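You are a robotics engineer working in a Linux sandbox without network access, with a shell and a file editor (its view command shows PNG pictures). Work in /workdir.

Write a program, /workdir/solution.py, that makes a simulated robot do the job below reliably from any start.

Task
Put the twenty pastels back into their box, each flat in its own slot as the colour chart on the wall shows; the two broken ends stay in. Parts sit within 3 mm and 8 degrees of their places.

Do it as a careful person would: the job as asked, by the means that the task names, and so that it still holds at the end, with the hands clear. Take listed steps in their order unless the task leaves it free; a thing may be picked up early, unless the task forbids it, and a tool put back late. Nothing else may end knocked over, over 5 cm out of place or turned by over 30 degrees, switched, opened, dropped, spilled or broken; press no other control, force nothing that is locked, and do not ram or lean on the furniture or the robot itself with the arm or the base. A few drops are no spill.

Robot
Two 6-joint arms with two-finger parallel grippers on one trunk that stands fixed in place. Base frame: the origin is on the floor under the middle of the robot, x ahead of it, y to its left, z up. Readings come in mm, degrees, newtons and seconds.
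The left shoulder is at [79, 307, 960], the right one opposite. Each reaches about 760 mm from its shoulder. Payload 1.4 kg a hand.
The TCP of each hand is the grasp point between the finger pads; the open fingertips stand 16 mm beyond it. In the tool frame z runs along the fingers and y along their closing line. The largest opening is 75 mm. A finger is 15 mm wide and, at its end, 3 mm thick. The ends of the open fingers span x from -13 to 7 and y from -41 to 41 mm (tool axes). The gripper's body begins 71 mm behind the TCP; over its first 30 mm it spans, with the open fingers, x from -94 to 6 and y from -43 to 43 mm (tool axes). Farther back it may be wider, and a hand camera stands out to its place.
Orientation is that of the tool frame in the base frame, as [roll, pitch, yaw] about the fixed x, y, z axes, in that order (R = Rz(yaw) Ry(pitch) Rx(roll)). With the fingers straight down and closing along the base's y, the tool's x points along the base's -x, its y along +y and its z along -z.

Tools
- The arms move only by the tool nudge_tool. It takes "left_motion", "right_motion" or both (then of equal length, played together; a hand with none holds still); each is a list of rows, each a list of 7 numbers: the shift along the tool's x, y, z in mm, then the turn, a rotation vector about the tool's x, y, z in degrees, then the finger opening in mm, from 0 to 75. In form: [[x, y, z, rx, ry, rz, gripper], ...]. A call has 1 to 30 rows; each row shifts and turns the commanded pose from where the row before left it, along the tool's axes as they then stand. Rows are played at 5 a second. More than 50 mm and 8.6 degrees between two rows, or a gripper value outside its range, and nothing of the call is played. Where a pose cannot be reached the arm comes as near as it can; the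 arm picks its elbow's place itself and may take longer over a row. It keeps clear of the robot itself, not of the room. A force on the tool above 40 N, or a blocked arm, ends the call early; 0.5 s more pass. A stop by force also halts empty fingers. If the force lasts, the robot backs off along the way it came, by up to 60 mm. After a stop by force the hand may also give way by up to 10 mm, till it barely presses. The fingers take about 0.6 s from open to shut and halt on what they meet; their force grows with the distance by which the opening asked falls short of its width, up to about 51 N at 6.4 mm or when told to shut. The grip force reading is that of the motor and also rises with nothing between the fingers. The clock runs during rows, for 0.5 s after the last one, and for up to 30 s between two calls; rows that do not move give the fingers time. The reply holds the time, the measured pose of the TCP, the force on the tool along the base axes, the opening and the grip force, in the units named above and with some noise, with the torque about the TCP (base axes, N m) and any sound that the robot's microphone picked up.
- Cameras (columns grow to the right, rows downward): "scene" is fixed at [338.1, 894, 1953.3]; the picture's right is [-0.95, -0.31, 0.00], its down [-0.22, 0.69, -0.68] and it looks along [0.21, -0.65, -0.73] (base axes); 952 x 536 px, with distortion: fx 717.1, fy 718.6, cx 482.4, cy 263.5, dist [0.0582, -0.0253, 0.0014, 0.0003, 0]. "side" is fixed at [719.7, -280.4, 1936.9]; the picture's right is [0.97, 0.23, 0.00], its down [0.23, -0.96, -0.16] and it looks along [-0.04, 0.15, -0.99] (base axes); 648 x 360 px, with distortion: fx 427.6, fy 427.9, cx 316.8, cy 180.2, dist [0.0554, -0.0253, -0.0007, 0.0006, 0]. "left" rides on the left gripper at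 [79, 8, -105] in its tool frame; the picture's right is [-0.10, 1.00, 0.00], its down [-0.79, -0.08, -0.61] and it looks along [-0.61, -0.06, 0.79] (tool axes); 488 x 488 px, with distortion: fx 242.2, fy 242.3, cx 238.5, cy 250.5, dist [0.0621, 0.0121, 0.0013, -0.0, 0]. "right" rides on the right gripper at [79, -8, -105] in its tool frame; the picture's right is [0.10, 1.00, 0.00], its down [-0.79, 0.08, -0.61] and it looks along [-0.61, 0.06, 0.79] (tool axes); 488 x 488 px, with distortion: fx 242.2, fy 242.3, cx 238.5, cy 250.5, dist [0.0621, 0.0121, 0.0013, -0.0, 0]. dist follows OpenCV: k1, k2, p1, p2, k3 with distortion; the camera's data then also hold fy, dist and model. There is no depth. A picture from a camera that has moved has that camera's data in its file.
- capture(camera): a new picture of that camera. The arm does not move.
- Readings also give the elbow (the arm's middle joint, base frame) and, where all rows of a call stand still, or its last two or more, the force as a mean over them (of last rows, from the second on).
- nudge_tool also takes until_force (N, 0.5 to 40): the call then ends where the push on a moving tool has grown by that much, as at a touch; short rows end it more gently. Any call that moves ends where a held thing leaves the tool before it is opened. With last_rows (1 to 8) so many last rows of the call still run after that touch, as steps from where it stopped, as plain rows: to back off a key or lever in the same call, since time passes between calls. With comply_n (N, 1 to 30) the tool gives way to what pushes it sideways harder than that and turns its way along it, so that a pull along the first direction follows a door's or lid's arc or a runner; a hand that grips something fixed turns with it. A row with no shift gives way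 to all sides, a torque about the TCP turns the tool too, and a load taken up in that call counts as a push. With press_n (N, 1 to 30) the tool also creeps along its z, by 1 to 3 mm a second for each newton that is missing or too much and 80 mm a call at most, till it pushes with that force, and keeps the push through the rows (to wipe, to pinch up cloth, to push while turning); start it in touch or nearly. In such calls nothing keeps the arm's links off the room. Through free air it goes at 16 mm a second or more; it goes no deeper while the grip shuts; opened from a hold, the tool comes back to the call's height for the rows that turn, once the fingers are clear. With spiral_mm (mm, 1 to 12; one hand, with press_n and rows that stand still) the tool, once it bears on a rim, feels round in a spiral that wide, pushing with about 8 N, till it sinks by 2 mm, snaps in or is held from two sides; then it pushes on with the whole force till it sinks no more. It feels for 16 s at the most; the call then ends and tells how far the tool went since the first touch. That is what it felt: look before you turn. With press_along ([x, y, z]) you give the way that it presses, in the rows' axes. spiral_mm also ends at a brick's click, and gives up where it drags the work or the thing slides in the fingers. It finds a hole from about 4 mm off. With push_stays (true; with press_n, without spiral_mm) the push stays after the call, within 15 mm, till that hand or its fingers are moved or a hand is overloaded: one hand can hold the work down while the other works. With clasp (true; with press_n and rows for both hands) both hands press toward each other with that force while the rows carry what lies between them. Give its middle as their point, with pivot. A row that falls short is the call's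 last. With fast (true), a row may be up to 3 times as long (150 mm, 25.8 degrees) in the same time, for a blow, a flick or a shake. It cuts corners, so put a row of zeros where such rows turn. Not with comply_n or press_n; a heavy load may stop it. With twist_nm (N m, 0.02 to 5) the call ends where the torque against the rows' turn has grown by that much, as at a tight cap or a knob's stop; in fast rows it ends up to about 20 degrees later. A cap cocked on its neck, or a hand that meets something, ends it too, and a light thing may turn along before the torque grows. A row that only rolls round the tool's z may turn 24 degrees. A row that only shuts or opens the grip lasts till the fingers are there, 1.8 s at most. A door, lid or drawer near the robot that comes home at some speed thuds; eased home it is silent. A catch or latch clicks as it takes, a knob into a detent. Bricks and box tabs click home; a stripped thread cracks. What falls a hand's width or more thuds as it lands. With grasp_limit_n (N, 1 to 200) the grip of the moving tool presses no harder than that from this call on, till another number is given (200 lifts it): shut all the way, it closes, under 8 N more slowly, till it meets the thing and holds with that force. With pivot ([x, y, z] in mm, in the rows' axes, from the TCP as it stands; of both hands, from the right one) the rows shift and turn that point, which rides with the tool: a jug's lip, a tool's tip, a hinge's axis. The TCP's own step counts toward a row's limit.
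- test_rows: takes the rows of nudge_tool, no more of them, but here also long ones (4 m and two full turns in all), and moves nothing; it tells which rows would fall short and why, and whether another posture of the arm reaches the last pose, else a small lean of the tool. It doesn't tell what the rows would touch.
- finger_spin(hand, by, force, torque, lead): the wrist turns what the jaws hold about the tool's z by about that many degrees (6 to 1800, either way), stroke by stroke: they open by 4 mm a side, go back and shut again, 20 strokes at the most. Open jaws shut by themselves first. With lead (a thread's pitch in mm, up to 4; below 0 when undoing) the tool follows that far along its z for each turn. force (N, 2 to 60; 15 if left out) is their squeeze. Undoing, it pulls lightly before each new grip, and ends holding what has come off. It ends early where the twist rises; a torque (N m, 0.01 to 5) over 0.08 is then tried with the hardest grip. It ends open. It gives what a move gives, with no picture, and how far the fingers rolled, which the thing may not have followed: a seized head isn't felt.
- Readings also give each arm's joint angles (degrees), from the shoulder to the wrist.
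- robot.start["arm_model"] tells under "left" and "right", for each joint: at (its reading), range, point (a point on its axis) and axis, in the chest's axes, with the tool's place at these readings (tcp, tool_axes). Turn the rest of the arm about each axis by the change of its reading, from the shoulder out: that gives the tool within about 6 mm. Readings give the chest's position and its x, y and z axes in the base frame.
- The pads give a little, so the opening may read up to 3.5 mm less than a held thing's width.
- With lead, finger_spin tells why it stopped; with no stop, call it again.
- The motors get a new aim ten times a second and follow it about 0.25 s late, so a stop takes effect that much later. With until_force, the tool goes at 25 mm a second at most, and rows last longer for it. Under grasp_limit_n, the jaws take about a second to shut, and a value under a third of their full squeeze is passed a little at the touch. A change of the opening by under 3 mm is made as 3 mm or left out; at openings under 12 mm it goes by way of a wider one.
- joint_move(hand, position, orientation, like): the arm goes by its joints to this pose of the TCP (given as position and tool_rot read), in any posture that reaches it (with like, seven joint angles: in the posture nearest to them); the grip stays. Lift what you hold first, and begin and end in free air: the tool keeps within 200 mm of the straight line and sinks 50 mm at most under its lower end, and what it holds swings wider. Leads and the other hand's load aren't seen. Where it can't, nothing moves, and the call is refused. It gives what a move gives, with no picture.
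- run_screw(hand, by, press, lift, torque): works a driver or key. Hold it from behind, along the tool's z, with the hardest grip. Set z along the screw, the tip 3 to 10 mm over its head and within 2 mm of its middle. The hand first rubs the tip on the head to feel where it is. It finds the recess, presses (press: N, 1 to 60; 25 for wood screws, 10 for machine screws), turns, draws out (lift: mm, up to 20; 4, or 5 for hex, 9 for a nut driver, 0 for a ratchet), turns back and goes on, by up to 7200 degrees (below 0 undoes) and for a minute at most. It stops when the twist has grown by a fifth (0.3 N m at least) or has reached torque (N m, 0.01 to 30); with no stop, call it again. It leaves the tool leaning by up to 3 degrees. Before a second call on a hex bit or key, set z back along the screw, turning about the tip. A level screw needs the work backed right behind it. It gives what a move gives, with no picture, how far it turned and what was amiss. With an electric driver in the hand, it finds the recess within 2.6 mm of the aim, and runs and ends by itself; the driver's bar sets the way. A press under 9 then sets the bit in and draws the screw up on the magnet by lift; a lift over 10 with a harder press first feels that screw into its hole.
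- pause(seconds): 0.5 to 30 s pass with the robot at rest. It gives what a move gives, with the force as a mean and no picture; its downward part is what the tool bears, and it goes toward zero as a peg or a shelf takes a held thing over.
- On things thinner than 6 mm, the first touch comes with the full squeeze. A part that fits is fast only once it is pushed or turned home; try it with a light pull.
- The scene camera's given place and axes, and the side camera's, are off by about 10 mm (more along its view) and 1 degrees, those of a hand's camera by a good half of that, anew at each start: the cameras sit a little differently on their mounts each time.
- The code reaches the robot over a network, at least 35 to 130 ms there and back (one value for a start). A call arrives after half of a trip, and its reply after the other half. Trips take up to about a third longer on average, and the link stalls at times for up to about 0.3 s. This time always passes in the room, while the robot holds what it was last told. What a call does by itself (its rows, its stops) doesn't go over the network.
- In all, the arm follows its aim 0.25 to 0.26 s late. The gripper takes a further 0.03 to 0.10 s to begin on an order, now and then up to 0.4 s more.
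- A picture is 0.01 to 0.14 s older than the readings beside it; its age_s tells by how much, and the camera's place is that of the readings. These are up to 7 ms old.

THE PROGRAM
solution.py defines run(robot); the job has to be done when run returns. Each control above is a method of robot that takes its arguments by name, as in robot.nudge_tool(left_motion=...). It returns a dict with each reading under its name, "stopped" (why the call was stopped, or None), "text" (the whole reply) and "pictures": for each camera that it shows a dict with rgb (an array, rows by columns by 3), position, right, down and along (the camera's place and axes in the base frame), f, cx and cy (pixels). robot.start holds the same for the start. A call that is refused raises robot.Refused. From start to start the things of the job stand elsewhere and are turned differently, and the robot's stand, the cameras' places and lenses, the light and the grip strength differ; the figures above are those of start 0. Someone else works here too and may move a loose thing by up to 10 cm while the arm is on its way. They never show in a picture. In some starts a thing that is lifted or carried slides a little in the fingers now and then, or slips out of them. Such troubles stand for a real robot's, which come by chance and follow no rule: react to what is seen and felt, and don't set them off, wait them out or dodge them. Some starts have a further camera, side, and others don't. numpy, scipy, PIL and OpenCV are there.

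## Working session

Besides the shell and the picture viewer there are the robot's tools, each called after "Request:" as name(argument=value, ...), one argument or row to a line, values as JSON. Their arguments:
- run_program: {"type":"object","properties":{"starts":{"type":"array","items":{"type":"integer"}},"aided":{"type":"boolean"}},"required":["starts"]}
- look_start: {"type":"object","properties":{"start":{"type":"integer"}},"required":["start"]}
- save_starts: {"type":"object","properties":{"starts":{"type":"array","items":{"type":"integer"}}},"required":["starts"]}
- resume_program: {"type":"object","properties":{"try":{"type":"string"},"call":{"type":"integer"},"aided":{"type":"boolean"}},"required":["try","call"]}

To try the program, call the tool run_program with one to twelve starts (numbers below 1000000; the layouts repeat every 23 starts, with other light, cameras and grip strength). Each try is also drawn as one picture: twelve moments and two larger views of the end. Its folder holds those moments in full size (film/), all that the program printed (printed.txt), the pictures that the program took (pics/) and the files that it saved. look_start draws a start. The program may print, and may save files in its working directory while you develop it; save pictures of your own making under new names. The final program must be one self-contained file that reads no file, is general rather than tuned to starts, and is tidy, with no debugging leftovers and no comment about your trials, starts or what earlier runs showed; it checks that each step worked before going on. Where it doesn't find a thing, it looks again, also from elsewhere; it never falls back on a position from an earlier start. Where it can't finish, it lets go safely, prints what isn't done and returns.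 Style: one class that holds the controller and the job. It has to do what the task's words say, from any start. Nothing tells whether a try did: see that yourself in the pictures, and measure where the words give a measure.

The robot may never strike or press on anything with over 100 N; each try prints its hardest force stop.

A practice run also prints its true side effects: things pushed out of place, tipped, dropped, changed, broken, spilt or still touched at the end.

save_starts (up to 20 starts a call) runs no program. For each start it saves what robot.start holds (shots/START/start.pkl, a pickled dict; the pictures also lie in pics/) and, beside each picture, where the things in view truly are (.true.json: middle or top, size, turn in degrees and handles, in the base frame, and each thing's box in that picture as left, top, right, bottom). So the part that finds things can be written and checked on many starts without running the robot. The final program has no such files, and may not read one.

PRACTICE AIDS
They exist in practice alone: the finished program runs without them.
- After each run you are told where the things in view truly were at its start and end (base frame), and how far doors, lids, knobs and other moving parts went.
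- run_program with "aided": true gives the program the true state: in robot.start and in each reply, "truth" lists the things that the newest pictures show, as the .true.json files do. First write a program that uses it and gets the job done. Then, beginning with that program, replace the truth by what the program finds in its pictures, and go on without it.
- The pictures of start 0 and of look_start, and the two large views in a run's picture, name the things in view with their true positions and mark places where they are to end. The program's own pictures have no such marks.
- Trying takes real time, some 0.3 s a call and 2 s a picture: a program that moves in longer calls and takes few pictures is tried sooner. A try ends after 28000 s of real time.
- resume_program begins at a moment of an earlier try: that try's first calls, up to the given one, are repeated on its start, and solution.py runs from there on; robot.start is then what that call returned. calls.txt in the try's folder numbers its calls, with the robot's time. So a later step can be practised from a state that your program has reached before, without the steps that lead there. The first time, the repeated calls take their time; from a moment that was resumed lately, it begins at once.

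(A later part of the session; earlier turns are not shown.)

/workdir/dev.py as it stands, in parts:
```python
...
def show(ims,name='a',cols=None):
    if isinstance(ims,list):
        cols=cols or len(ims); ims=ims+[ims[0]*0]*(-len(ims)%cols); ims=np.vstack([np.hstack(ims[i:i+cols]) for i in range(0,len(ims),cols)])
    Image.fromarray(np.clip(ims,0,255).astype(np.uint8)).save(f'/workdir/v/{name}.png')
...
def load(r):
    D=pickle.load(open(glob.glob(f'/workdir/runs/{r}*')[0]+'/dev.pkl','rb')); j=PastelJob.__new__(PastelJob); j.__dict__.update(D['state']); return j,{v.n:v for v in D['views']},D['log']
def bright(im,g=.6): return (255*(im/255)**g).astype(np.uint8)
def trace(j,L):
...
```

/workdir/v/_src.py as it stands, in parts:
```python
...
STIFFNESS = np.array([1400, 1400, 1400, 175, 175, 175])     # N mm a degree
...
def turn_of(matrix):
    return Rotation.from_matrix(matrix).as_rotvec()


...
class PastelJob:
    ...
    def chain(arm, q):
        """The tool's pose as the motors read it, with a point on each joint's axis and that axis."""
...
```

```bash
cd /workdir && cat > t53.py <<'EOF'
from dev import *
j,V,L=load(sys.argv[1]); a0,a1=int(sys.argv[2]),int(sys.argv[3])
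for t in trace(j,L):
    if a0<=t.n<=a1 and len(t.aims)>=10:
        print(t.n,t.arm.hand[0],len(t.aims)-1,'aim',t.aims[-1].round(0).astype(int),'aim-q',(t.aims[-1]-t.q)[1:4],'dq',(t.q-t.q0)[1:4],'daim',(t.aims[-1]-t.aims[-6])[1:4], 'F',t.r[t.arm.hand+'_wrist_force'])
EOF
python3 t53.py 014 236 460 | cut -c1-190
```

```text
237 l 9 aim [ 47  58  65  55 105 -38] aim-q [  1.79  -1.72  -0.53] dq [  1.48  -0.23  -2.19] daim [  1.73  -1.18  -1.60] F [-6.4, 6.3, 1.8]
240 l 9 aim [ 47  58  65  55 105 -40] aim-q [  1.86  -1.28  -0.22] dq [  1.28  -0.07  -3.18] daim [  1.40  -0.80  -2.46] F [-3.3, 2.3, 1.9]
241 l 19 aim [ 20  21 125  38  91 -19] aim-q [  1.44  -0.26  -0.59] dq [-36.01  59.20 -16.36] daim [  2.23   7.84  -8.72] F [-0.6, 0.3, 1.6]
242 l 9 aim [ 19  25 127  32  90 -18] aim-q [  1.56  -0.16  -1.04] dq [  4.05   1.61  -5.45] daim [  3.60   0.80  -4.62] F [0.3, -1.7, 7.0]
245 l 30 aim [-10  24 111  49  91  96] aim-q [  1.28  -1.80   1.27] dq [  4.78 -13.13   6.86] daim [  1.41  -2.08   0.76] F [-6.1, -1.1, 0.4]
248 l 9 aim [-12  32 114  38  90 109] aim-q [  0.86   0.21  -0.36] dq [  4.36   1.68  -5.92] daim [  3.44   0.95  -4.46] F [-0.8, 0.4, 2.2]
250 l 9 aim [-12  32 114  38  92 109] aim-q [  0.84   0.29  -0.27] dq [  3.41   0.45  -4.36] daim [  2.57   0.80  -3.22] F [-0.9, 1.0, 1.8]
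252 l 9 aim [-12  32 114  38  90 109] aim-q [  0.87   0.35  -0.50] dq [  3.18   0.69  -3.96] daim [  2.45   0.80  -3.16] F [-0.5, 0.4, 3.1]
255 l 30 aim [17 48 69 55 94 -5] aim-q [  1.38  -1.90   1.37] dq [ 20.04 -41.73   9.38] daim [  4.04  -7.11   1.31] F [-7.7, 3.3, -0.3]
256 l 16 aim [ 32  60  54  54  95 -55] aim-q [  1.55  -1.49  -0.03] dq [ 12.29 -15.41   0.28] daim [  3.43   0.31  -3.52] F [-3.7, 2.3, 0.6]
258 l 9 aim [ 30  61  57  50  94 -57] aim-q [  1.90  -0.69  -0.15] dq [  0.76   2.20  -4.00] daim [  1.12   1.37  -3.23] F [-0.6, -0.8, 1.6]
260 l 9 aim [ 31  61  57  50  95 -55] aim-q [  2.37  -2.94   0.60] dq [  1.21   0.90  -1.75] daim [  2.11  -1.25  -0.80] F [-5.8, 4.6, 1.6]
263 l 9 aim [ 30  61  57  50  95 -57] aim-q [  2.24  -2.70   0.40] dq [  1.38  -0.26  -1.60] daim [  1.87  -1.44  -0.94] F [-7.0, 2.9, 1.3]
266 l 9 aim [ 31  61  57  50  95 -55] aim-q [  2.11  -2.80   0.04] dq [  0.96   0.01  -1.69] daim [  1.40  -1.24  -1.27] F [-5.6, 5.0, 1.5]
269 l 9 aim [ 29  61  57  50  94 -55] aim-q [  2.15  -2.49   0.05] dq [  0.55   0.57  -2.93] daim [  1.22  -0.80  -2.05] F [-8.8, 3.7, 2.3]
272 l 9 aim [ 31  61  57  50  96 -57] aim-q [  2.14  -2.27   0.57] dq [  1.51  -0.37  -1.79] daim [  1.87  -1.08  -1.01] F [-3.6, 2.9, 1.7]
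274 l 9 aim [ 30  61  57  50  94 -55] aim-q [  2.34  -2.92  -0.12] dq [  0.29   0.72  -1.31] daim [  1.35  -1.38  -0.80] F [-8.9, 4.0, 2.8]
277 l 9 aim [ 31  61  57  50  94 -57] aim-q [  1.74  -2.12  -0.29] dq [  2.21  -1.74  -1.31] daim [  2.20  -2.22  -1.34] F [-8.2, 5.9, 2.0]
280 l 9 aim [ 29  61  56  50  95 -55] aim-q [  2.48  -3.12   0.43] dq [  0.41   0.45  -2.74] daim [  1.33  -1.30  -1.73] F [-9.5, 5.2, 2.3]
281 l 30 aim [ 1 36 91 52 92 53] aim-q [ -1.36  -0.52   0.23] dq [-21.75  31.60   1.99] daim [ -4.04   7.14  -1.24] F [7.2, -0.6, -1.4]
282 l 18 aim [-14  29 113  42  92 106] aim-q [  0.61  -0.30   0.30] dq [ -8.99  22.39  -9.54] daim [  3.91   4.59  -7.22] F [0.3, -0.4, 1.9]
283 l 9 aim [-12  32 115  37  90 108] aim-q [  1.42  -0.03  -0.84] dq [  2.80   1.34  -4.08] daim [  2.62   0.80  -3.54] F [-0.6, 2.5, 6.3]
286 l 30 aim [17 43 87 40 93  8] aim-q [  1.92  -1.38   0.32] dq [ 14.92 -25.98  -4.74] daim [  4.24   0.76  -5.21] F [-1.9, 1.7, 2.2]
288 l 9 aim [16 46 89 35 93  7] aim-q [  1.36  -0.42  -0.49] dq [  3.69   1.01  -4.29] daim [  3.23   0.80  -3.45] F [-1.8, -0.7, 2.6]
290 l 9 aim [17 46 88 35 92  9] aim-q [  1.70  -1.97   0.13] dq [  2.51   0.39  -3.31] daim [  2.51  -0.88  -2.15] F [-5.1, 2.0, 2.5]
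293 l 14 aim [ 33  65  45  57  94 -53] aim-q [  2.55  -2.72   1.08] dq [ 23.20 -41.79  16.72] daim [  6.73  -5.13  -0.32] F [0.8, -0.9, 1.1]
295 l 9 aim [ 33  66  48  53  94 -55] aim-q [  2.53  -2.07   0.42] dq [  1.02   2.43  -3.44] daim [  1.60   0.80  -2.27] F [-2.1, 1.0, 2.4]
298 l 9 aim [ 32  67  46  54  94 -53] aim-q [  3.19  -4.65   1.28] dq [  1.52   0.19  -2.39] daim [  2.51  -2.50  -0.82] F [-9.5, 5.0, 2.3]
301 l 9 aim [ 34  67  46  54  94 -55] aim-q [  2.66  -3.49   0.21] dq [  2.11  -1.35  -0.92] daim [  2.52  -2.67  -0.80] F [-7.9, 6.8, 1.3]
304 l 9 aim [ 32  67  46  54  92 -53] aim-q [  3.21  -4.55   0.84] dq [  1.36   0.35  -2.25] daim [  2.40  -2.25  -1.11] F [-8.4, 5.5, 2.1]
307 l 9 aim [ 34  67  46  54  94 -55] aim-q [  3.04  -4.19   0.44] dq [  1.60  -0.58  -1.87] daim [  2.49  -2.76  -1.11] F [-8.8, 6.3, 1.5]
310 l 9 aim [ 32  68  43  56  92 -55] aim-q [  3.21  -4.60   2.07] dq [  3.21  -2.80  -0.89] daim [  3.86  -4.77   0.80] F [-11.4, 6.3, 1.4]
313 l 9 aim [ 33  71  37  59  94 -55] aim-q [  3.64  -5.41   2.94] dq [  4.80  -5.28   0.32] daim [  5.47  -7.44   1.93] F [-10.2, 7.8, 1.0]
316 l 15 aim [16 42 91 37 93  9] aim-q [  1.37  -0.60   0.06] dq [-24.81  47.55 -20.03] daim [  1.49   8.61  -8.29] F [-0.4, -0.8, 3.0]
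317 l 9 aim [17 45 92 32 92  7] aim-q [  2.21  -0.84  -0.46] dq [  1.99   1.90  -3.98] daim [  2.35   0.80  -3.17] F [0.4, 1.1, 6.5]
320 l 12 aim [33 57 44 73 89 -1] aim-q [  2.40  -3.72   2.24] dq [ 15.92 -44.84  33.03] daim [  7.42 -15.55  11.03] F [-9.9, 6.5, -1.6]
322 l 12 aim [ -3  59  58  67  91 -18] aim-q [  1.74  -2.30   1.17] dq [  3.25  12.51  -4.71] daim [  2.56   6.41  -5.43] F [0.7, 0.1, 2.0]
324 l 9 aim [ -2  62  59  63  90 -18] aim-q [  1.77  -2.28   0.13] dq [  2.34   1.09  -3.81] daim [  2.15  -0.80  -2.63] F [-9.4, 0.4, 1.8]
326 l 9 aim [ -2  62  59  63  91 -17] aim-q [  2.12  -2.54   0.48] dq [  2.13   0.49  -3.38] daim [  2.27  -0.93  -1.94] F [-6.2, 0.3, 1.1]
329 l 13 aim [ 35  47  82  42  96 -52] aim-q [  1.72  -1.23   0.56] dq [-10.03  21.58 -25.55] daim [  1.32   7.41  -9.08] F [0.4, -0.1, 2.1]
331 l 9 aim [ 34  49  84  38  96 -53] aim-q [  2.07  -0.27  -0.93] dq [  1.41   1.32  -2.56] daim [  1.30   0.80  -2.61] F [0.4, -1.8, 5.5]
334 l 9 aim [ 34  49  81  38  96 -54] aim-q [  1.97  -2.03  -0.79] dq [  3.95  -1.26  -2.91] daim [  3.23  -1.29  -2.94] F [-4.8, 1.9, 2.1]
337 l 9 aim [ 34  50  79  39  94 -55] aim-q [  2.05  -2.27  -0.69] dq [  3.33  -0.19  -2.65] daim [  2.82  -0.80  -2.61] F [-6.7, 3.7, 2.8]
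340 l 9 aim [ 33  50  79  39  96 -55] aim-q [  2.22  -2.57  -0.44] dq [  3.36   0.06  -2.98] daim [  2.96  -0.80  -2.68] F [-6.1, 2.8, 3.0]
343 l 9 aim [ 33  51  78  39  94 -56] aim-q [  2.35  -2.13  -0.95] dq [  3.15  -0.64  -2.40] daim [  2.89  -0.92  -2.56] F [-7.1, 3.8, 3.6]
346 l 9 aim [ 33  51  78  39  94 -56] aim-q [  2.38  -2.19  -0.71] dq [  3.35  -0.83  -1.87] daim [  3.07  -1.12  -1.95] F [-9.1, 4.2, 2.9]
349 l 9 aim [ 35  51  77  40  94 -56] aim-q [  2.41  -2.30  -0.84] dq [  3.09  -0.20  -1.98] daim [  2.93  -0.80  -2.10] F [-6.7, 5.8, 4.1]
352 l 9 aim [ 33  52  76  40  94 -56] aim-q [  2.21  -1.95  -0.73] dq [  3.58  -1.02  -2.15] daim [  3.19  -1.13  -2.19] F [-8.6, 4.2, 2.7]
355 l 9 aim [ 35  52  76  40  94 -56] aim-q [  2.20  -2.54  -0.17] dq [  2.83   0.25  -2.77] daim [  2.58  -0.80  -2.18] F [-4.7, 4.7, 2.3]
356 l 16 aim [ -3  59  63  64  91 -19] aim-q [  1.09  -0.39  -0.09] dq [  7.58 -15.22  24.11] daim [  4.48   4.13  -4.82] F [0.1, 0.3, 1.9]
357 l 9 aim [ -2  61  65  60  90 -17] aim-q [  2.24  -0.10  -1.35] dq [  1.00   1.73  -2.94] daim [  1.30   0.80  -3.05] F [5.3, 2.1, 7.5]
360 l 14 aim [ -3  26 118  42  91  67] aim-q [  1.05  -0.62   0.37] dq [-29.70  54.81 -24.40] daim [ -1.55  12.80  -8.78] F [0.0, 0.3, 1.4]
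362 l 9 aim [ -2  30 118  36  90  64] aim-q [  2.48  -1.09  -3.97] dq [  3.05  -0.00  -1.91] daim [  3.25  -0.80  -4.32] F [-5.6, 3.3, 11.3]
364 l 9 aim [ -1  30 120  35  90  65] aim-q [  3.23   0.25  -4.17] dq [  2.51   1.66  -3.15] daim [  3.13   0.80  -5.30] F [-4.4, 4.1, 16.3]
366 l 9 aim [ -1  30 118  35  90  66] aim-q [  1.43  -1.49  -1.95] dq [  5.51  -0.11  -5.49] daim [  3.92  -0.80  -5.24] F [-4.5, 3.4, 6.1]
368 l 9 aim [ -1  30 120  35  92  66] aim-q [  1.55   0.02  -1.39] dq [  4.51   1.41  -6.00] daim [  3.36   0.80  -5.03] F [0.5, 2.1, 7.5]
370 l 9 aim [ -1  30 118  35  92  66] aim-q [  1.29  -1.59  -0.70] dq [  5.29   0.22  -6.26] daim [  3.85  -0.80  -4.61] F [-5.4, 2.2, 4.7]
374 l 13 aim [  6  24 100  61  90  -1] aim-q [  1.54  -2.51   1.72] dq [  0.24 -15.31  16.00] daim [  2.20  -4.32   3.74] F [-5.0, 0.8, -1.4]
376 l 12 aim [ -1  29 113  43  91  68] aim-q [  0.30  -0.14   0.15] dq [  5.82  11.09 -16.40] daim [  4.65   5.66  -9.00] F [0.9, -0.7, 1.8]
378 l 9 aim [  0  33 115  37  90  65] aim-q [  1.44  -0.14  -0.47] dq [  3.00   1.85  -5.39] daim [  2.39   0.80  -3.66] F [-1.4, 1.1, 7.1]
380 l 9 aim [  0  33 113  37  90  67] aim-q [  2.46  -1.00  -3.74] dq [  3.28  -0.11  -1.88] daim [  3.34  -0.80  -3.80] F [-7.5, 3.3, 10.2]
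382 l 9 aim [  0  33 115  37  90  67] aim-q [  3.03   0.24  -3.45] dq [  2.60   0.82  -3.78] daim [  3.09   0.80  -4.92] F [-2.8, 4.2, 14.0]
384 l 9 aim [  0  33 113  37  90  67] aim-q [  1.49  -1.43  -1.84] dq [  5.09   0.14  -5.33] daim [  3.67  -0.80  -4.70] F [-6.2, 2.0, 6.2]
386 l 9 aim [  0  33 115  37  92  67] aim-q [  1.46   0.04  -1.40] dq [  4.30   1.32  -6.46] daim [  3.13   0.80  -5.13] F [-0.7, 1.1, 7.4]
390 l 13 aim [ 7 26 98 62 91 -1] aim-q [  1.10  -2.36   1.77] dq [ -0.80 -13.19  15.21] daim [  1.96  -3.49   3.85] F [-4.4, 0.9, -1.6]
392 l 12 aim [  0  32 109  44  91  68] aim-q [  0.76  -0.48   0.34] dq [  6.16   8.62 -16.34] daim [  4.91   4.73  -9.19] F [-0.5, -0.5, 1.8]
394 l 9 aim [  2  35 111  39  90  66] aim-q [  1.47  -0.33  -0.37] dq [  3.16   1.81  -5.15] daim [  2.39   0.80  -3.30] F [-3.0, 1.7, 6.3]
396 l 9 aim [  2  35 109  39  91  68] aim-q [  2.84  -1.32  -3.70] dq [  2.84   0.09  -1.76] daim [  3.23  -0.80  -3.39] F [-7.4, 2.9, 10.5]
398 l 9 aim [  2  36 109  39  91  68] aim-q [  2.89  -1.47  -5.04] dq [  3.26   0.00  -2.65] daim [  3.43  -0.80  -5.00] F [-8.7, 3.7, 13.4]
400 l 9 aim [  2  36 109  38  92  68] aim-q [  1.42  -1.25  -2.65] dq [  4.97  -0.39  -6.25] daim [  3.48  -0.80  -5.83] F [-7.9, 2.6, 5.9]
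402 l 9 aim [  2  36 111  38  90  68] aim-q [  1.63  -0.05  -1.62] dq [  3.94   1.74  -6.82] daim [  2.97   0.80  -5.46] F [-1.6, 2.8, 7.6]
406 l 13 aim [ 8 29 94 64 91 -1] aim-q [  1.27  -2.22   1.46] dq [ -0.57 -13.57  15.29] daim [  2.06  -3.66   4.00] F [-5.6, 2.1, -0.4]
408 l 12 aim [  1  34 104  46  91  68] aim-q [  1.10  -0.62   0.16] dq [  6.00   8.60 -16.32] daim [  4.83   4.74  -9.17] F [0.4, -0.7, 2.3]
410 l 9 aim [  2  38 106  40  90  66] aim-q [  1.30   0.22  -0.79] dq [  3.46   1.14  -4.72] daim [  2.50   0.80  -3.14] F [-0.8, 1.2, 7.1]
412 l 9 aim [  2  38 106  41  91  68] aim-q [  1.43  -0.41  -0.09] dq [  3.62   1.26  -6.00] daim [  2.73   0.80  -3.75] F [-0.6, 1.5, 4.6]
414 l 9 aim [  2  38 105  41  91  68] aim-q [  1.27  -1.37  -0.47] dq [  4.19   0.04  -4.30] daim [  3.10  -0.80  -2.86] F [-6.5, 1.4, 3.2]
416 l 9 aim [  2  38 104  41  91  68] aim-q [  2.40  -1.10  -3.16] dq [  2.81   0.01  -2.21] daim [  2.99  -0.80  -3.51] F [-7.3, 3.0, 9.4]
418 l 9 aim [  2  38 106  41  91  68] aim-q [  2.77   0.22  -2.69] dq [  2.88   0.83  -4.55] daim [  3.17   0.80  -4.84] F [-1.9, 2.1, 10.9]
422 l 13 aim [ 9 33 88 65 91 -1] aim-q [  1.70  -2.22   1.40] dq [ -0.05 -14.09  15.26] daim [  2.31  -3.67   3.91] F [-6.8, 2.5, -0.8]
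424 l 12 aim [  2  35 103  47  91  67] aim-q [  0.63  -0.40   0.29] dq [  3.69  12.85 -17.69] daim [  4.19   5.61  -9.26] F [-1.0, -0.8, 1.8]
426 l 9 aim [  3  39 105  41  90  65] aim-q [  1.51  -0.09  -0.67] dq [  2.71   1.72  -4.70] daim [  1.99   0.80  -3.18] F [-0.4, 1.6, 5.9]
428 l 9 aim [  3  39 104  41  92  67] aim-q [  1.46  -1.37  -0.31] dq [  4.05   0.57  -5.15] daim [  2.98  -0.80  -3.42] F [-4.4, 0.8, 5.0]
430 l 9 aim [  3  39 103  41  92  67] aim-q [  1.08  -1.06  -0.80] dq [  4.32   0.21  -4.24] daim [  2.97  -0.80  -3.25] F [-4.2, 1.0, 4.6]
432 l 9 aim [  1  38 105  41  92  67] aim-q [  1.49  -0.52  -0.28] dq [  3.21   1.64  -4.96] daim [  2.56   0.80  -3.45] F [0.6, -0.4, 4.6]
434 l 9 aim [  3  38 104  42  90  67] aim-q [  2.53  -1.10  -3.01] dq [  2.78  -0.35  -1.83] daim [  3.04  -0.80  -3.29] F [-8.3, 3.7, 8.7]
438 l 13 aim [ 9 32 88 65 91 -1] aim-q [  1.18  -1.78   1.12] dq [ -0.59 -13.94  14.67] daim [  1.97  -3.57   3.26] F [-6.9, 1.7, -1.1]
440 l 12 aim [  2  36 102  48  91  67] aim-q [  0.93  -0.45  -0.02] dq [  3.87  11.90 -16.10] daim [  4.23   5.37  -8.51] F [-0.7, 0.0, 2.2]
442 l 9 aim [  3  39 104  42  90  67] aim-q [  1.29   0.05  -0.75] dq [  3.17   1.58  -4.90] daim [  2.27   0.80  -3.78] F [0.1, 1.2, 4.6]
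444 l 9 aim [  3  39 102  42  90  65] aim-q [  2.51  -0.98  -3.74] dq [  2.27   0.31  -1.71] daim [  2.56  -0.80  -3.66] F [-6.8, 4.3, 9.6]
446 l 9 aim [  3  39 102  42  90  67] aim-q [  1.33  -1.27  -1.83] dq [  4.54   0.41  -5.34] daim [  3.26  -0.80  -4.86] F [-8.1, 3.2, 4.1]
448 l 9 aim [  3  39 104  42  91  67] aim-q [  1.31   0.03  -1.20] dq [  3.87   1.03  -6.05] daim [  2.82   0.80  -4.76] F [-1.0, 2.3, 5.5]
450 l 9 aim [  3  39 102  42  91  67] aim-q [  1.33  -1.58  -0.81] dq [  3.94   0.60  -5.37] daim [  2.97  -0.80  -3.92] F [-7.7, 0.8, 3.5]
454 l 13 aim [ 9 34 85 66 90 -1] aim-q [  1.23  -2.18   1.40] dq [ -0.39 -14.20  15.01] daim [  1.85  -3.82   3.57] F [-7.0, 1.1, -0.9]
456 l 20 aim [ 4 38 97 49 91 71] aim-q [  0.63  -0.15  -0.01] dq [  5.13   9.60 -15.31] daim [  4.06   4.14  -7.19] F [0.6, -0.6, 1.3]
458 l 9 aim [ 5 42 99 44 90 67] aim-q [  1.41  -0.42   0.12] dq [  2.76   2.05  -5.45] daim [  2.26   0.80  -3.34] F [0.2, 1.3, 5.0]
460 l 9 aim [ 3 42 97 44 91 69] aim-q [  2.46  -1.48  -2.61] dq [  2.32   0.32  -1.80] daim [  2.66  -0.80  -2.79] F [-8.1, -1.4, 7.1]
```

```bash
cd /workdir && cat > t54.py <<'EOF'
from dev import *
j,V,L=load(sys.argv[1]); step=int(sys.argv[2])
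print([(n,k['hand']) for n,name,k,r in L if name=='joint_move'])
rows=[]
for t in trace(j,L):
    a=t.arm; end,pts,ax=j.chain(a,t.q)
    F=np.array(t.r[a.hand+'_wrist_force']); T=1000*np.array(t.r[a.hand+'_torque'])
    tau=np.cross(ax,end[:3,3]-pts)@F+ax@T
    e=-tau/STIFFNESS
    real=j.chain(a,t.q+e)[0]; mine=j.chain(a,t.aims[-1])[0]
    rows.append((t.n,a.hand,t.aims[-1],t.aims[-1]-t.q-e,mine[:3,3]-real[:3,3],np.degrees(turn_of(mine[:3,:3]@real[:3,:3].T))))
for k in range(0,len(rows),step):
    R=rows[k:k+step]
    print(R[0][0],R[0][1][0],R[0][2].round().astype(int),*[np.median([r[i] for r in R],0) for i in (3,4,5)])
EOF
python3 t54.py 014 6 | cut -c1-190
```

```text
[(145, 'left'), (146, 'right')]
147 l [-13  25 119  41  91   9] [ -0.11   0.25   0.07  -0.51   0.02   0.27] [  2.10   0.87  -2.42] [  0.24  -0.59   0.29]
154 l [-13  28 120  36  91  10] [ -0.09   0.18  -0.14   0.08   0.40  -0.29] [ -0.32   1.30  -1.72] [  0.31   0.23   0.06]
161 l [ 44  60  51  64 104 -42] [  0.12   0.11  -0.36   0.78   0.49   0.24] [ -1.15   0.73  -0.21] [ -0.42   0.62   0.05]
168 l [ 44  60  51  65 104 -42] [ -0.01  -0.13  -0.45   1.03  -0.67   0.32] [ -2.27  -2.04   2.42] [ -0.95   0.79   0.17]
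175 l [ 44  60  51  64 104 -42] [  0.10   0.24  -0.36  -0.14  -0.25   0.27] [  1.87  -0.37  -1.91] [  0.10  -0.36   0.15]
181 l [-11  50  76  59  91 -12] [ -0.00   0.63  -0.31   0.80  -0.33  -0.24] [  0.18  -0.22  -3.43] [  0.05   0.20  -0.25]
189 l [ 38  49  71  73  80 -48] [ -0.27   0.23  -0.45   1.01   0.08  -0.11] [ -0.42   2.83   1.74] [  0.59   0.57   0.01]
195 l [ 38  49  71  73  80 -48] [ -0.18   0.26  -0.45   1.05  -0.32  -0.11] [ -2.92   2.24   2.12] [  0.26   1.04   0.21]
201 l [ 38  50  71  73  80 -48] [ -0.23  -0.50  -1.11  -1.24   0.63  -0.60] [ 12.99  -4.92  -1.04] [ -1.39  -2.98  -0.60]
207 l [ 39  54  74  65  81 -47] [ -0.25   0.66  -0.50  -0.03   0.00  -0.13] [  3.84  -0.38  -2.73] [ -0.10  -0.30   0.14]
214 l [ 20  24 126  34  90 -19] [ -0.13   0.36  -0.81   0.00   0.06  -0.17] [  4.48   1.11  -3.59] [  0.47  -0.69  -0.04]
221 l [ 47  53  65  59 105 -39] [ -0.32   0.69  -0.91   3.94  -0.09   0.19] [ -8.03  11.26  -1.98] [  2.57   2.63   0.46]
230 l [ 48  53  64  59 105 -39] [ -0.68   0.86  -1.14   3.58   0.41   0.25] [ -5.12  12.21  -1.31] [  2.43   2.18   0.72]
238 l [ 47  53  64  59 104 -39] [ -0.08   0.13  -0.94   0.89   0.19   0.05] [ -0.21  -0.69  -0.05] [ -0.06   0.65   0.15]
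245 l [-10  24 111  49  91  96] [  0.36   0.53  -0.59   1.02  -0.22   0.56] [ -1.93  -1.33  -2.01] [ -0.07   0.84   0.15]
252 l [-12  32 114  38  90 109] [  0.12   0.82  -0.80   1.63  -0.46   0.16] [ -2.17   1.78  -4.81] [  0.34   1.04  -0.21]
259 l [ 31  57  56  53  95 -56] [ -0.27   1.19  -1.62   6.62   0.20   0.54] [-16.59  15.96  -7.49] [  3.35   4.69   0.96]
267 l [ 31  57  57  54  95 -56] [ -0.12   0.90  -1.55   4.66  -0.12   0.40] [-12.48   7.63  -3.26] [  1.99   3.46   0.45]
275 l [ 31  56  58  53  95 -55] [ -0.15   0.13  -1.51   2.95  -0.73   0.93] [ -4.64  -1.97   3.37] [ -0.47   1.52   1.23]
283 l [-12  32 115  37  90 108] [  0.09  -0.13  -1.21   1.58  -0.31   0.13] [  2.87   1.27   4.30] [  0.39  -0.04  -0.15]
290 l [17 46 88 35 92  9] [  0.24   0.87  -2.32   1.25  -0.01   0.14] [  7.37  -5.53   3.15] [ -0.35  -1.12  -0.14]
298 l [ 32  67  46  54  94 -53] [ -0.27   2.04  -2.74   9.22   0.12   0.59] [-24.76  20.04 -15.37] [  4.45   7.07   1.17]
307 l [ 34  67  46  54  94 -55] [ -0.09   2.08  -3.44   7.14  -0.34   0.57] [-16.12  13.48 -13.46] [  3.57   5.05   0.87]
316 l [16 42 91 37 93  9] [  0.07   0.49  -1.86   0.94   0.02   0.24] [  8.15  -3.45   2.93] [ -0.46  -0.88   0.13]
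324 l [ -2  62  59  63  90 -18] [  0.30   0.57  -1.93   0.51   0.34   0.23] [  9.21  -2.29   1.33] [  0.18  -1.41  -0.00]
331 l [ 34  49  84  38  96 -53] [ -0.25   0.19  -1.45   2.96   0.16   0.30] [ -3.08   1.90   5.58] [  0.49   1.35   0.23]
340 l [ 33  50  79  39  96 -55] [ -0.36   1.22  -1.59   6.01   0.10   0.53] [-13.18  14.37  -5.31] [  3.34   4.31   1.02]
349 l [ 35  51  77  40  94 -56] [ -0.30   1.39  -1.07   6.84   0.21   0.69] [-16.27  17.97 -10.05] [  4.17   4.98   1.29]
357 l [ -2  61  65  60  90 -17] [  0.43  -0.47  -1.74   1.12   0.07   0.05] [  6.12  -2.04   1.62] [  0.07  -1.04  -0.21]
364 l [ -1  30 120  35  90  65] [  0.12  -0.17  -1.10   2.17   0.43   0.20] [  1.57   0.58   3.71] [  0.42   0.40   0.15]
370 l [ -1  30 118  35  92  66] [  0.09  -0.14  -0.71   0.45   0.02   0.21] [  3.39   0.56   1.89] [  0.15  -0.54   0.28]
378 l [  0  33 115  37  90  65] [  0.35  -0.29  -0.98   1.52  -0.27   0.34] [  1.13  -2.16   5.34] [ -0.22   0.24   0.14]
384 l [  0  33 113  37  90  67] [  0.19  -0.36  -0.78   0.35  -0.13   0.30] [  6.56  -3.58   3.25] [ -0.08  -1.27   0.17]
390 l [ 7 26 98 62 91 -1] [  0.22   0.45  -0.87   3.07   0.16  -0.10] [-11.78  -1.05   1.18] [  0.21   3.14  -0.27]
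398 l [  2  36 109  39  91  68] [  0.24  -0.19  -0.90   1.54   0.01   0.19] [ -0.23  -1.59   3.04] [  0.07   0.48   0.02]
404 l [  0  27 108  48  90  66] [  0.22  -0.29  -0.94   1.36  -0.73   0.09] [  1.75  -3.55   2.72] [ -0.65   0.18  -0.02]
412 l [  2  38 106  41  91  68] [  0.35   0.15  -0.85   1.81   0.65   0.25] [ -1.48   1.17   1.98] [  0.85   0.94   0.08]
418 l [  2  38 106  41  91  68] [  0.09  -0.04  -0.74   1.60  -0.03   0.52] [ -1.87  -0.72   1.24] [ -0.03   0.77   0.16]
426 l [  3  39 105  41  90  65] [  0.19  -0.14  -0.91   1.67   0.36   0.09] [  0.84  -0.19   4.31] [  0.45   0.24   0.01]
432 l [  1  38 105  41  92  67] [  0.17  -0.41  -1.32  -0.59  -0.20   0.34] [ 13.94  -0.54   2.39] [ -0.20  -2.48   0.36]
438 l [ 9 32 88 65 91 -1] [  0.28   0.38  -0.49   2.29   0.12   0.13] [ -5.14  -0.04   0.05] [  0.20   1.59  -0.12]
446 l [  3  39 102  42  90  67] [  0.09  -0.01  -0.68   1.94   0.69   0.13] [ -1.43   1.10   1.13] [  0.97   0.78   0.11]
452 l [  2  31 101  51  91  65] [  0.01  -0.17  -0.99   0.59  -0.06   0.15] [  2.17   0.38   2.36] [  0.01  -0.12   0.21]
460 l [ 3 42 97 44 91 69] [  0.05   0.37  -0.59   5.66  -0.36  -0.41] [-20.51  -1.00   0.49] [ -0.12   5.14  -0.48]
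466 l [ 5 42 99 44 92 69] [  0.17  -0.13  -1.02   1.43   0.24   0.42] [  1.48   0.15   3.78] [  0.31   0.27   0.22]
473 l [ 4 51 67 64 90  8] [  0.05  -0.10  -1.34   2.12   0.62  -0.06] [ -0.20   1.95   5.20] [  0.29   0.45   0.06]
479 l [ 5 51 66 63 91  8] [ -0.10  -0.04  -1.56   0.53   0.28   0.40] [  7.19   0.06   4.43] [  0.23  -1.24   0.45]
486 l [ 40  34  97  37  97 -49] [ -0.06  -0.39  -1.34   0.75  -0.12   0.15] [  3.45  -1.97   2.74] [ -0.66  -0.34   0.15]
494 l [12 51 76 59 91 13] [ -0.24   1.83  -1.23   7.24   0.17  -0.19] [-29.48   9.10  -5.25] [  1.68   8.04  -0.08]
501 l [12 48 72 60 91 13] [ -0.16  -0.10  -2.05   0.30  -0.05   0.08] [ 10.45   2.43   4.58] [  0.45  -1.94   0.10]
507 l [ 37  43  90  37  95 -56] [ -0.32   0.65  -0.97   0.71   0.48   0.06] [  4.25   0.13  -0.47] [ -0.02  -0.34   0.22]
516 l [ 36  39  86  41  93 -58] [ -0.37   0.26  -1.11   2.14  -0.36   0.36] [ -0.67  -0.24   2.33] [ -0.02   0.89   0.35]
525 l [ 36  41  84  43  94 -59] [ -0.33   0.37  -0.95   2.35   0.11   0.23] [ -0.19   2.71   0.91] [  0.42   0.46   0.46]
534 l [11 50 79 57 91 15] [ -0.26  -0.11  -1.15  -0.07  -0.38  -0.01] [  2.41   2.07  -1.36] [  0.89  -0.43   0.23]
541 r [30 57 43 70 93 -1] [ -0.12   0.45  -0.48   3.90  -0.15   0.48] [-14.67 -19.27 -18.65] [ -5.41   4.10  -0.14]
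550 l [ 36  56  47  81  89 -67] [ -0.17   2.36  -1.28   9.21  -0.93  -0.11] [-36.12   7.05 -18.28] [  2.82   9.86   0.10]
558 l [ 19  59  52  66  77 110] [  0.08   0.81  -1.75   2.99   0.22  -0.39] [ -2.28   3.15   0.21] [  1.05   0.61  -0.40]
564 l [ 19  63  56  61  77 110] [ -0.11  -0.20  -1.91  -2.86   0.45   0.35] [ 20.77  -0.00   3.54] [  0.05  -4.97   0.66]
570 l [ 24  67  46  58  81 114] [  0.18   2.44  -1.89   9.37  -1.13  -1.53] [-32.12   9.20 -22.91] [  3.80   8.39  -1.82]
577 l [ 25  62  46  59  80 113] [ -0.02   0.60  -2.84   4.45   1.21  -0.30] [ -4.26   5.45   2.50] [  2.42   1.24  -0.01]
583 l [-3 63 59 77 85 25] [ -0.14   0.07  -2.84  -4.53  -0.12   0.12] [ 30.75   0.83  -1.23] [  0.33  -7.00   0.33]
590 l [ 36  61  42  71  79 -55] [ -0.27   1.85  -3.49   4.77  -0.34   0.49] [ -7.59   6.63  -0.47] [  1.51   2.87   0.61]
596 l [ 35  61  42  70  79 -57] [  0.04   0.43  -2.46   2.07   0.10   0.10] [  3.73  -3.16   5.11] [ -0.57  -0.66   0.16]
602 l [-13  36 101  34  87 -13] [  0.10  -0.11  -1.11  -3.62  -0.53   0.02] [ 20.97   3.23   3.34] [  0.71  -4.52   0.00]
611 r [ 28  43  93  27  77 -45] [ -0.09   0.30   0.10  -1.13  -0.29   0.12] [  0.66   0.04  -3.04] [  0.15  -0.06  -0.15]
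618 r [ 28  42  93  28  77 -44] [  0.04  -0.47  -1.43  -0.17   0.30  -0.07] [  5.44   1.26   2.67] [  0.33  -1.15  -0.31]
```

```bash
cd /workdir && python3 - <<'EOF'
from dev import *
j,V,L=load('014')
last=None
for n,name,k,r in L[:14]:
    print(n,name,r.get('time_s'),len(k.get('left_motion',[])))
print(sorted(V)[:20])
v=V[157]; w=V[187]
show([bright(v.rgb),bright(w.rgb)])
EOF
cat p2_calib.py | sed -n 1,70p
```

```text
145 joint_move 295.0 0
146 joint_move 295.8 0
147 nudge_tool 300.5 20
148 capture None 0
149 nudge_tool 303.0 9
150 nudge_tool 304.8 5
151 nudge_tool 307.2 9
152 nudge_tool 308.8 5
153 nudge_tool 311.2 9
154 nudge_tool 313.2 7
155 nudge_tool 315.0 6
156 nudge_tool 319.4 19
157 capture None 0
158 nudge_tool 322.0 9
[148, 157, 162, 173, 182, 187, 210, 217, 222, 225, 228, 231, 234, 239, 247, 257, 262, 265, 268, 271]
    # ------------------------------------------------------------------ camera geometry

    @staticmethod
    def pixels(view, points):
        """Pixel positions of points of the room."""
        local = (np.asarray(points, float) - view.pose[:3, 3]) @ view.pose[:3, :3]
        n = np.clip(local[..., :2] / np.maximum(local[..., 2:], 1.0), -3, 3)
        k1, k2, p1, p2, _ = view.arm.dist
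        x, y = n[..., 0], n[..., 1]
        r2 = x * x + y * y
        gain = 1 + k1 * np.minimum(r2, 2.5) + k2 * np.minimum(r2, 2.5) ** 2
        bent = np.stack([x * gain + 2 * p1 * x * y + p2 * (r2 + 2 * x * x),
                         y * gain + 2 * p2 * x * y + p1 * (r2 + 2 * y * y)], -1)
        return bent * view.arm.focal + view.arm.centre

    @staticmethod
    def rays(arm, pixels):
        """Directions, in the camera's axes, of the rays through these pixels."""
        bent = (np.asarray(pixels, float).reshape(-1, 1, 2) - arm.centre) / arm.focal
        n = cv2.undistortPoints(bent, np.eye(3), arm.dist)[:, 0]
        return np.c_[n, np.ones(len(n))]

    @staticmethod
    def hits(pose, rays, height):
        """Where rays from a camera at this pose meet the level plane of that height."""
        way = rays @ pose[:3, :3].T
        return pose[:3, 3] + way * ((height - pose[2, 3]) / np.minimum(way[:, 2], -1e-3))[:, None]

    def plan_view(self, view, image, plane, size, step):
        """The image laid on a plane: rows along its x, columns along its y, and which of its pixels are in sight."""
        a, b = [np.arange(-half, half + step / 2, step) for half in size]
        grid = apply(plane, np.stack(np.broadcast_arrays(a[:, None], b[None, :], 0.0), -1))
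        where = self.pixels(view, grid).astype(np.float32)
        return (cv2.remap(image, where, None, cv2.INTER_CUBIC), cv2.remap(view.clear, where, None, cv2.INTER_NEAREST) > 0,
                grid)

    # ------------------------------------------------------------------ calibration

    def wood_features(self, view):
        """Marks in the table's grain: their rays, rough places and descriptors."""
        step, half = 0.8, 280
        plane = flat(*view.pose[:2, 3], 0)
        image, clear, _ = self.plan_view(view, view.rgb, plane, (half, half), step)
        image = image.astype(np.float32)
        wood = (clear & (image[..., 0] > 1.4 * image[..., 2]) & (image[..., 0] > 55)).astype(np.float32)
        level = np.log(image[..., :2].sum(2) + 10) * wood
        fine, broad = [cv2.GaussianBlur(level, (0, 0), s) / (cv2.GaussianBlur(wood, (0, 0), s) + 1e-3) for s in (0.9, 8)]
        grain = np.clip(128 + 900 * (fine - broad) * wood, 0, 255).astype(np.uint8)
        marks, descriptors = cv2.SIFT_create(1500, contrastThreshold=0.02, edgeThreshold=15).detectAndCompute(
            grain, cv2.erode(wood.astype(np.uint8), np.ones((11, 11))))
        if len(marks) < 20:
            return None
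        places = apply(plane, [((m.pt[1] - 0.25) * step - half, (m.pt[0] - 0.25) * step - half, 0) for m in marks])
        return Record(rays=apply(inverse(view.pose), places), places=places[:, :2], descriptors=descriptors)

    @staticmethod
    def match_features(a, b, gate):
        near = ((a.places[:, None] - b.places[None]) ** 2).sum(2) < gate ** 2
        found = cv2.BFMatcher().knnMatch(a.descriptors, b.descriptors, 2, near.astype(np.uint8))
        pairs = np.array([(m[0].queryIdx, m[0].trainIdx) for m in found
                          if len(m) == 2 and m[0].distance < 0.8 * m[1].distance])
        if len(pairs) < 12:
            return None
        mapping, good = cv2.findHomography(a.places[pairs[:, 0]], b.places[pairs[:, 1]], cv2.RANSAC, 1.5)
        if mapping is None or good.sum() < 10:
            return None
        pairs = pairs[good[:, 0] > 0]
        return pairs[np.linspace(0, len(pairs) - 1, min(len(pairs), 60)).astype(int)]

    def align_views(self, views):
```

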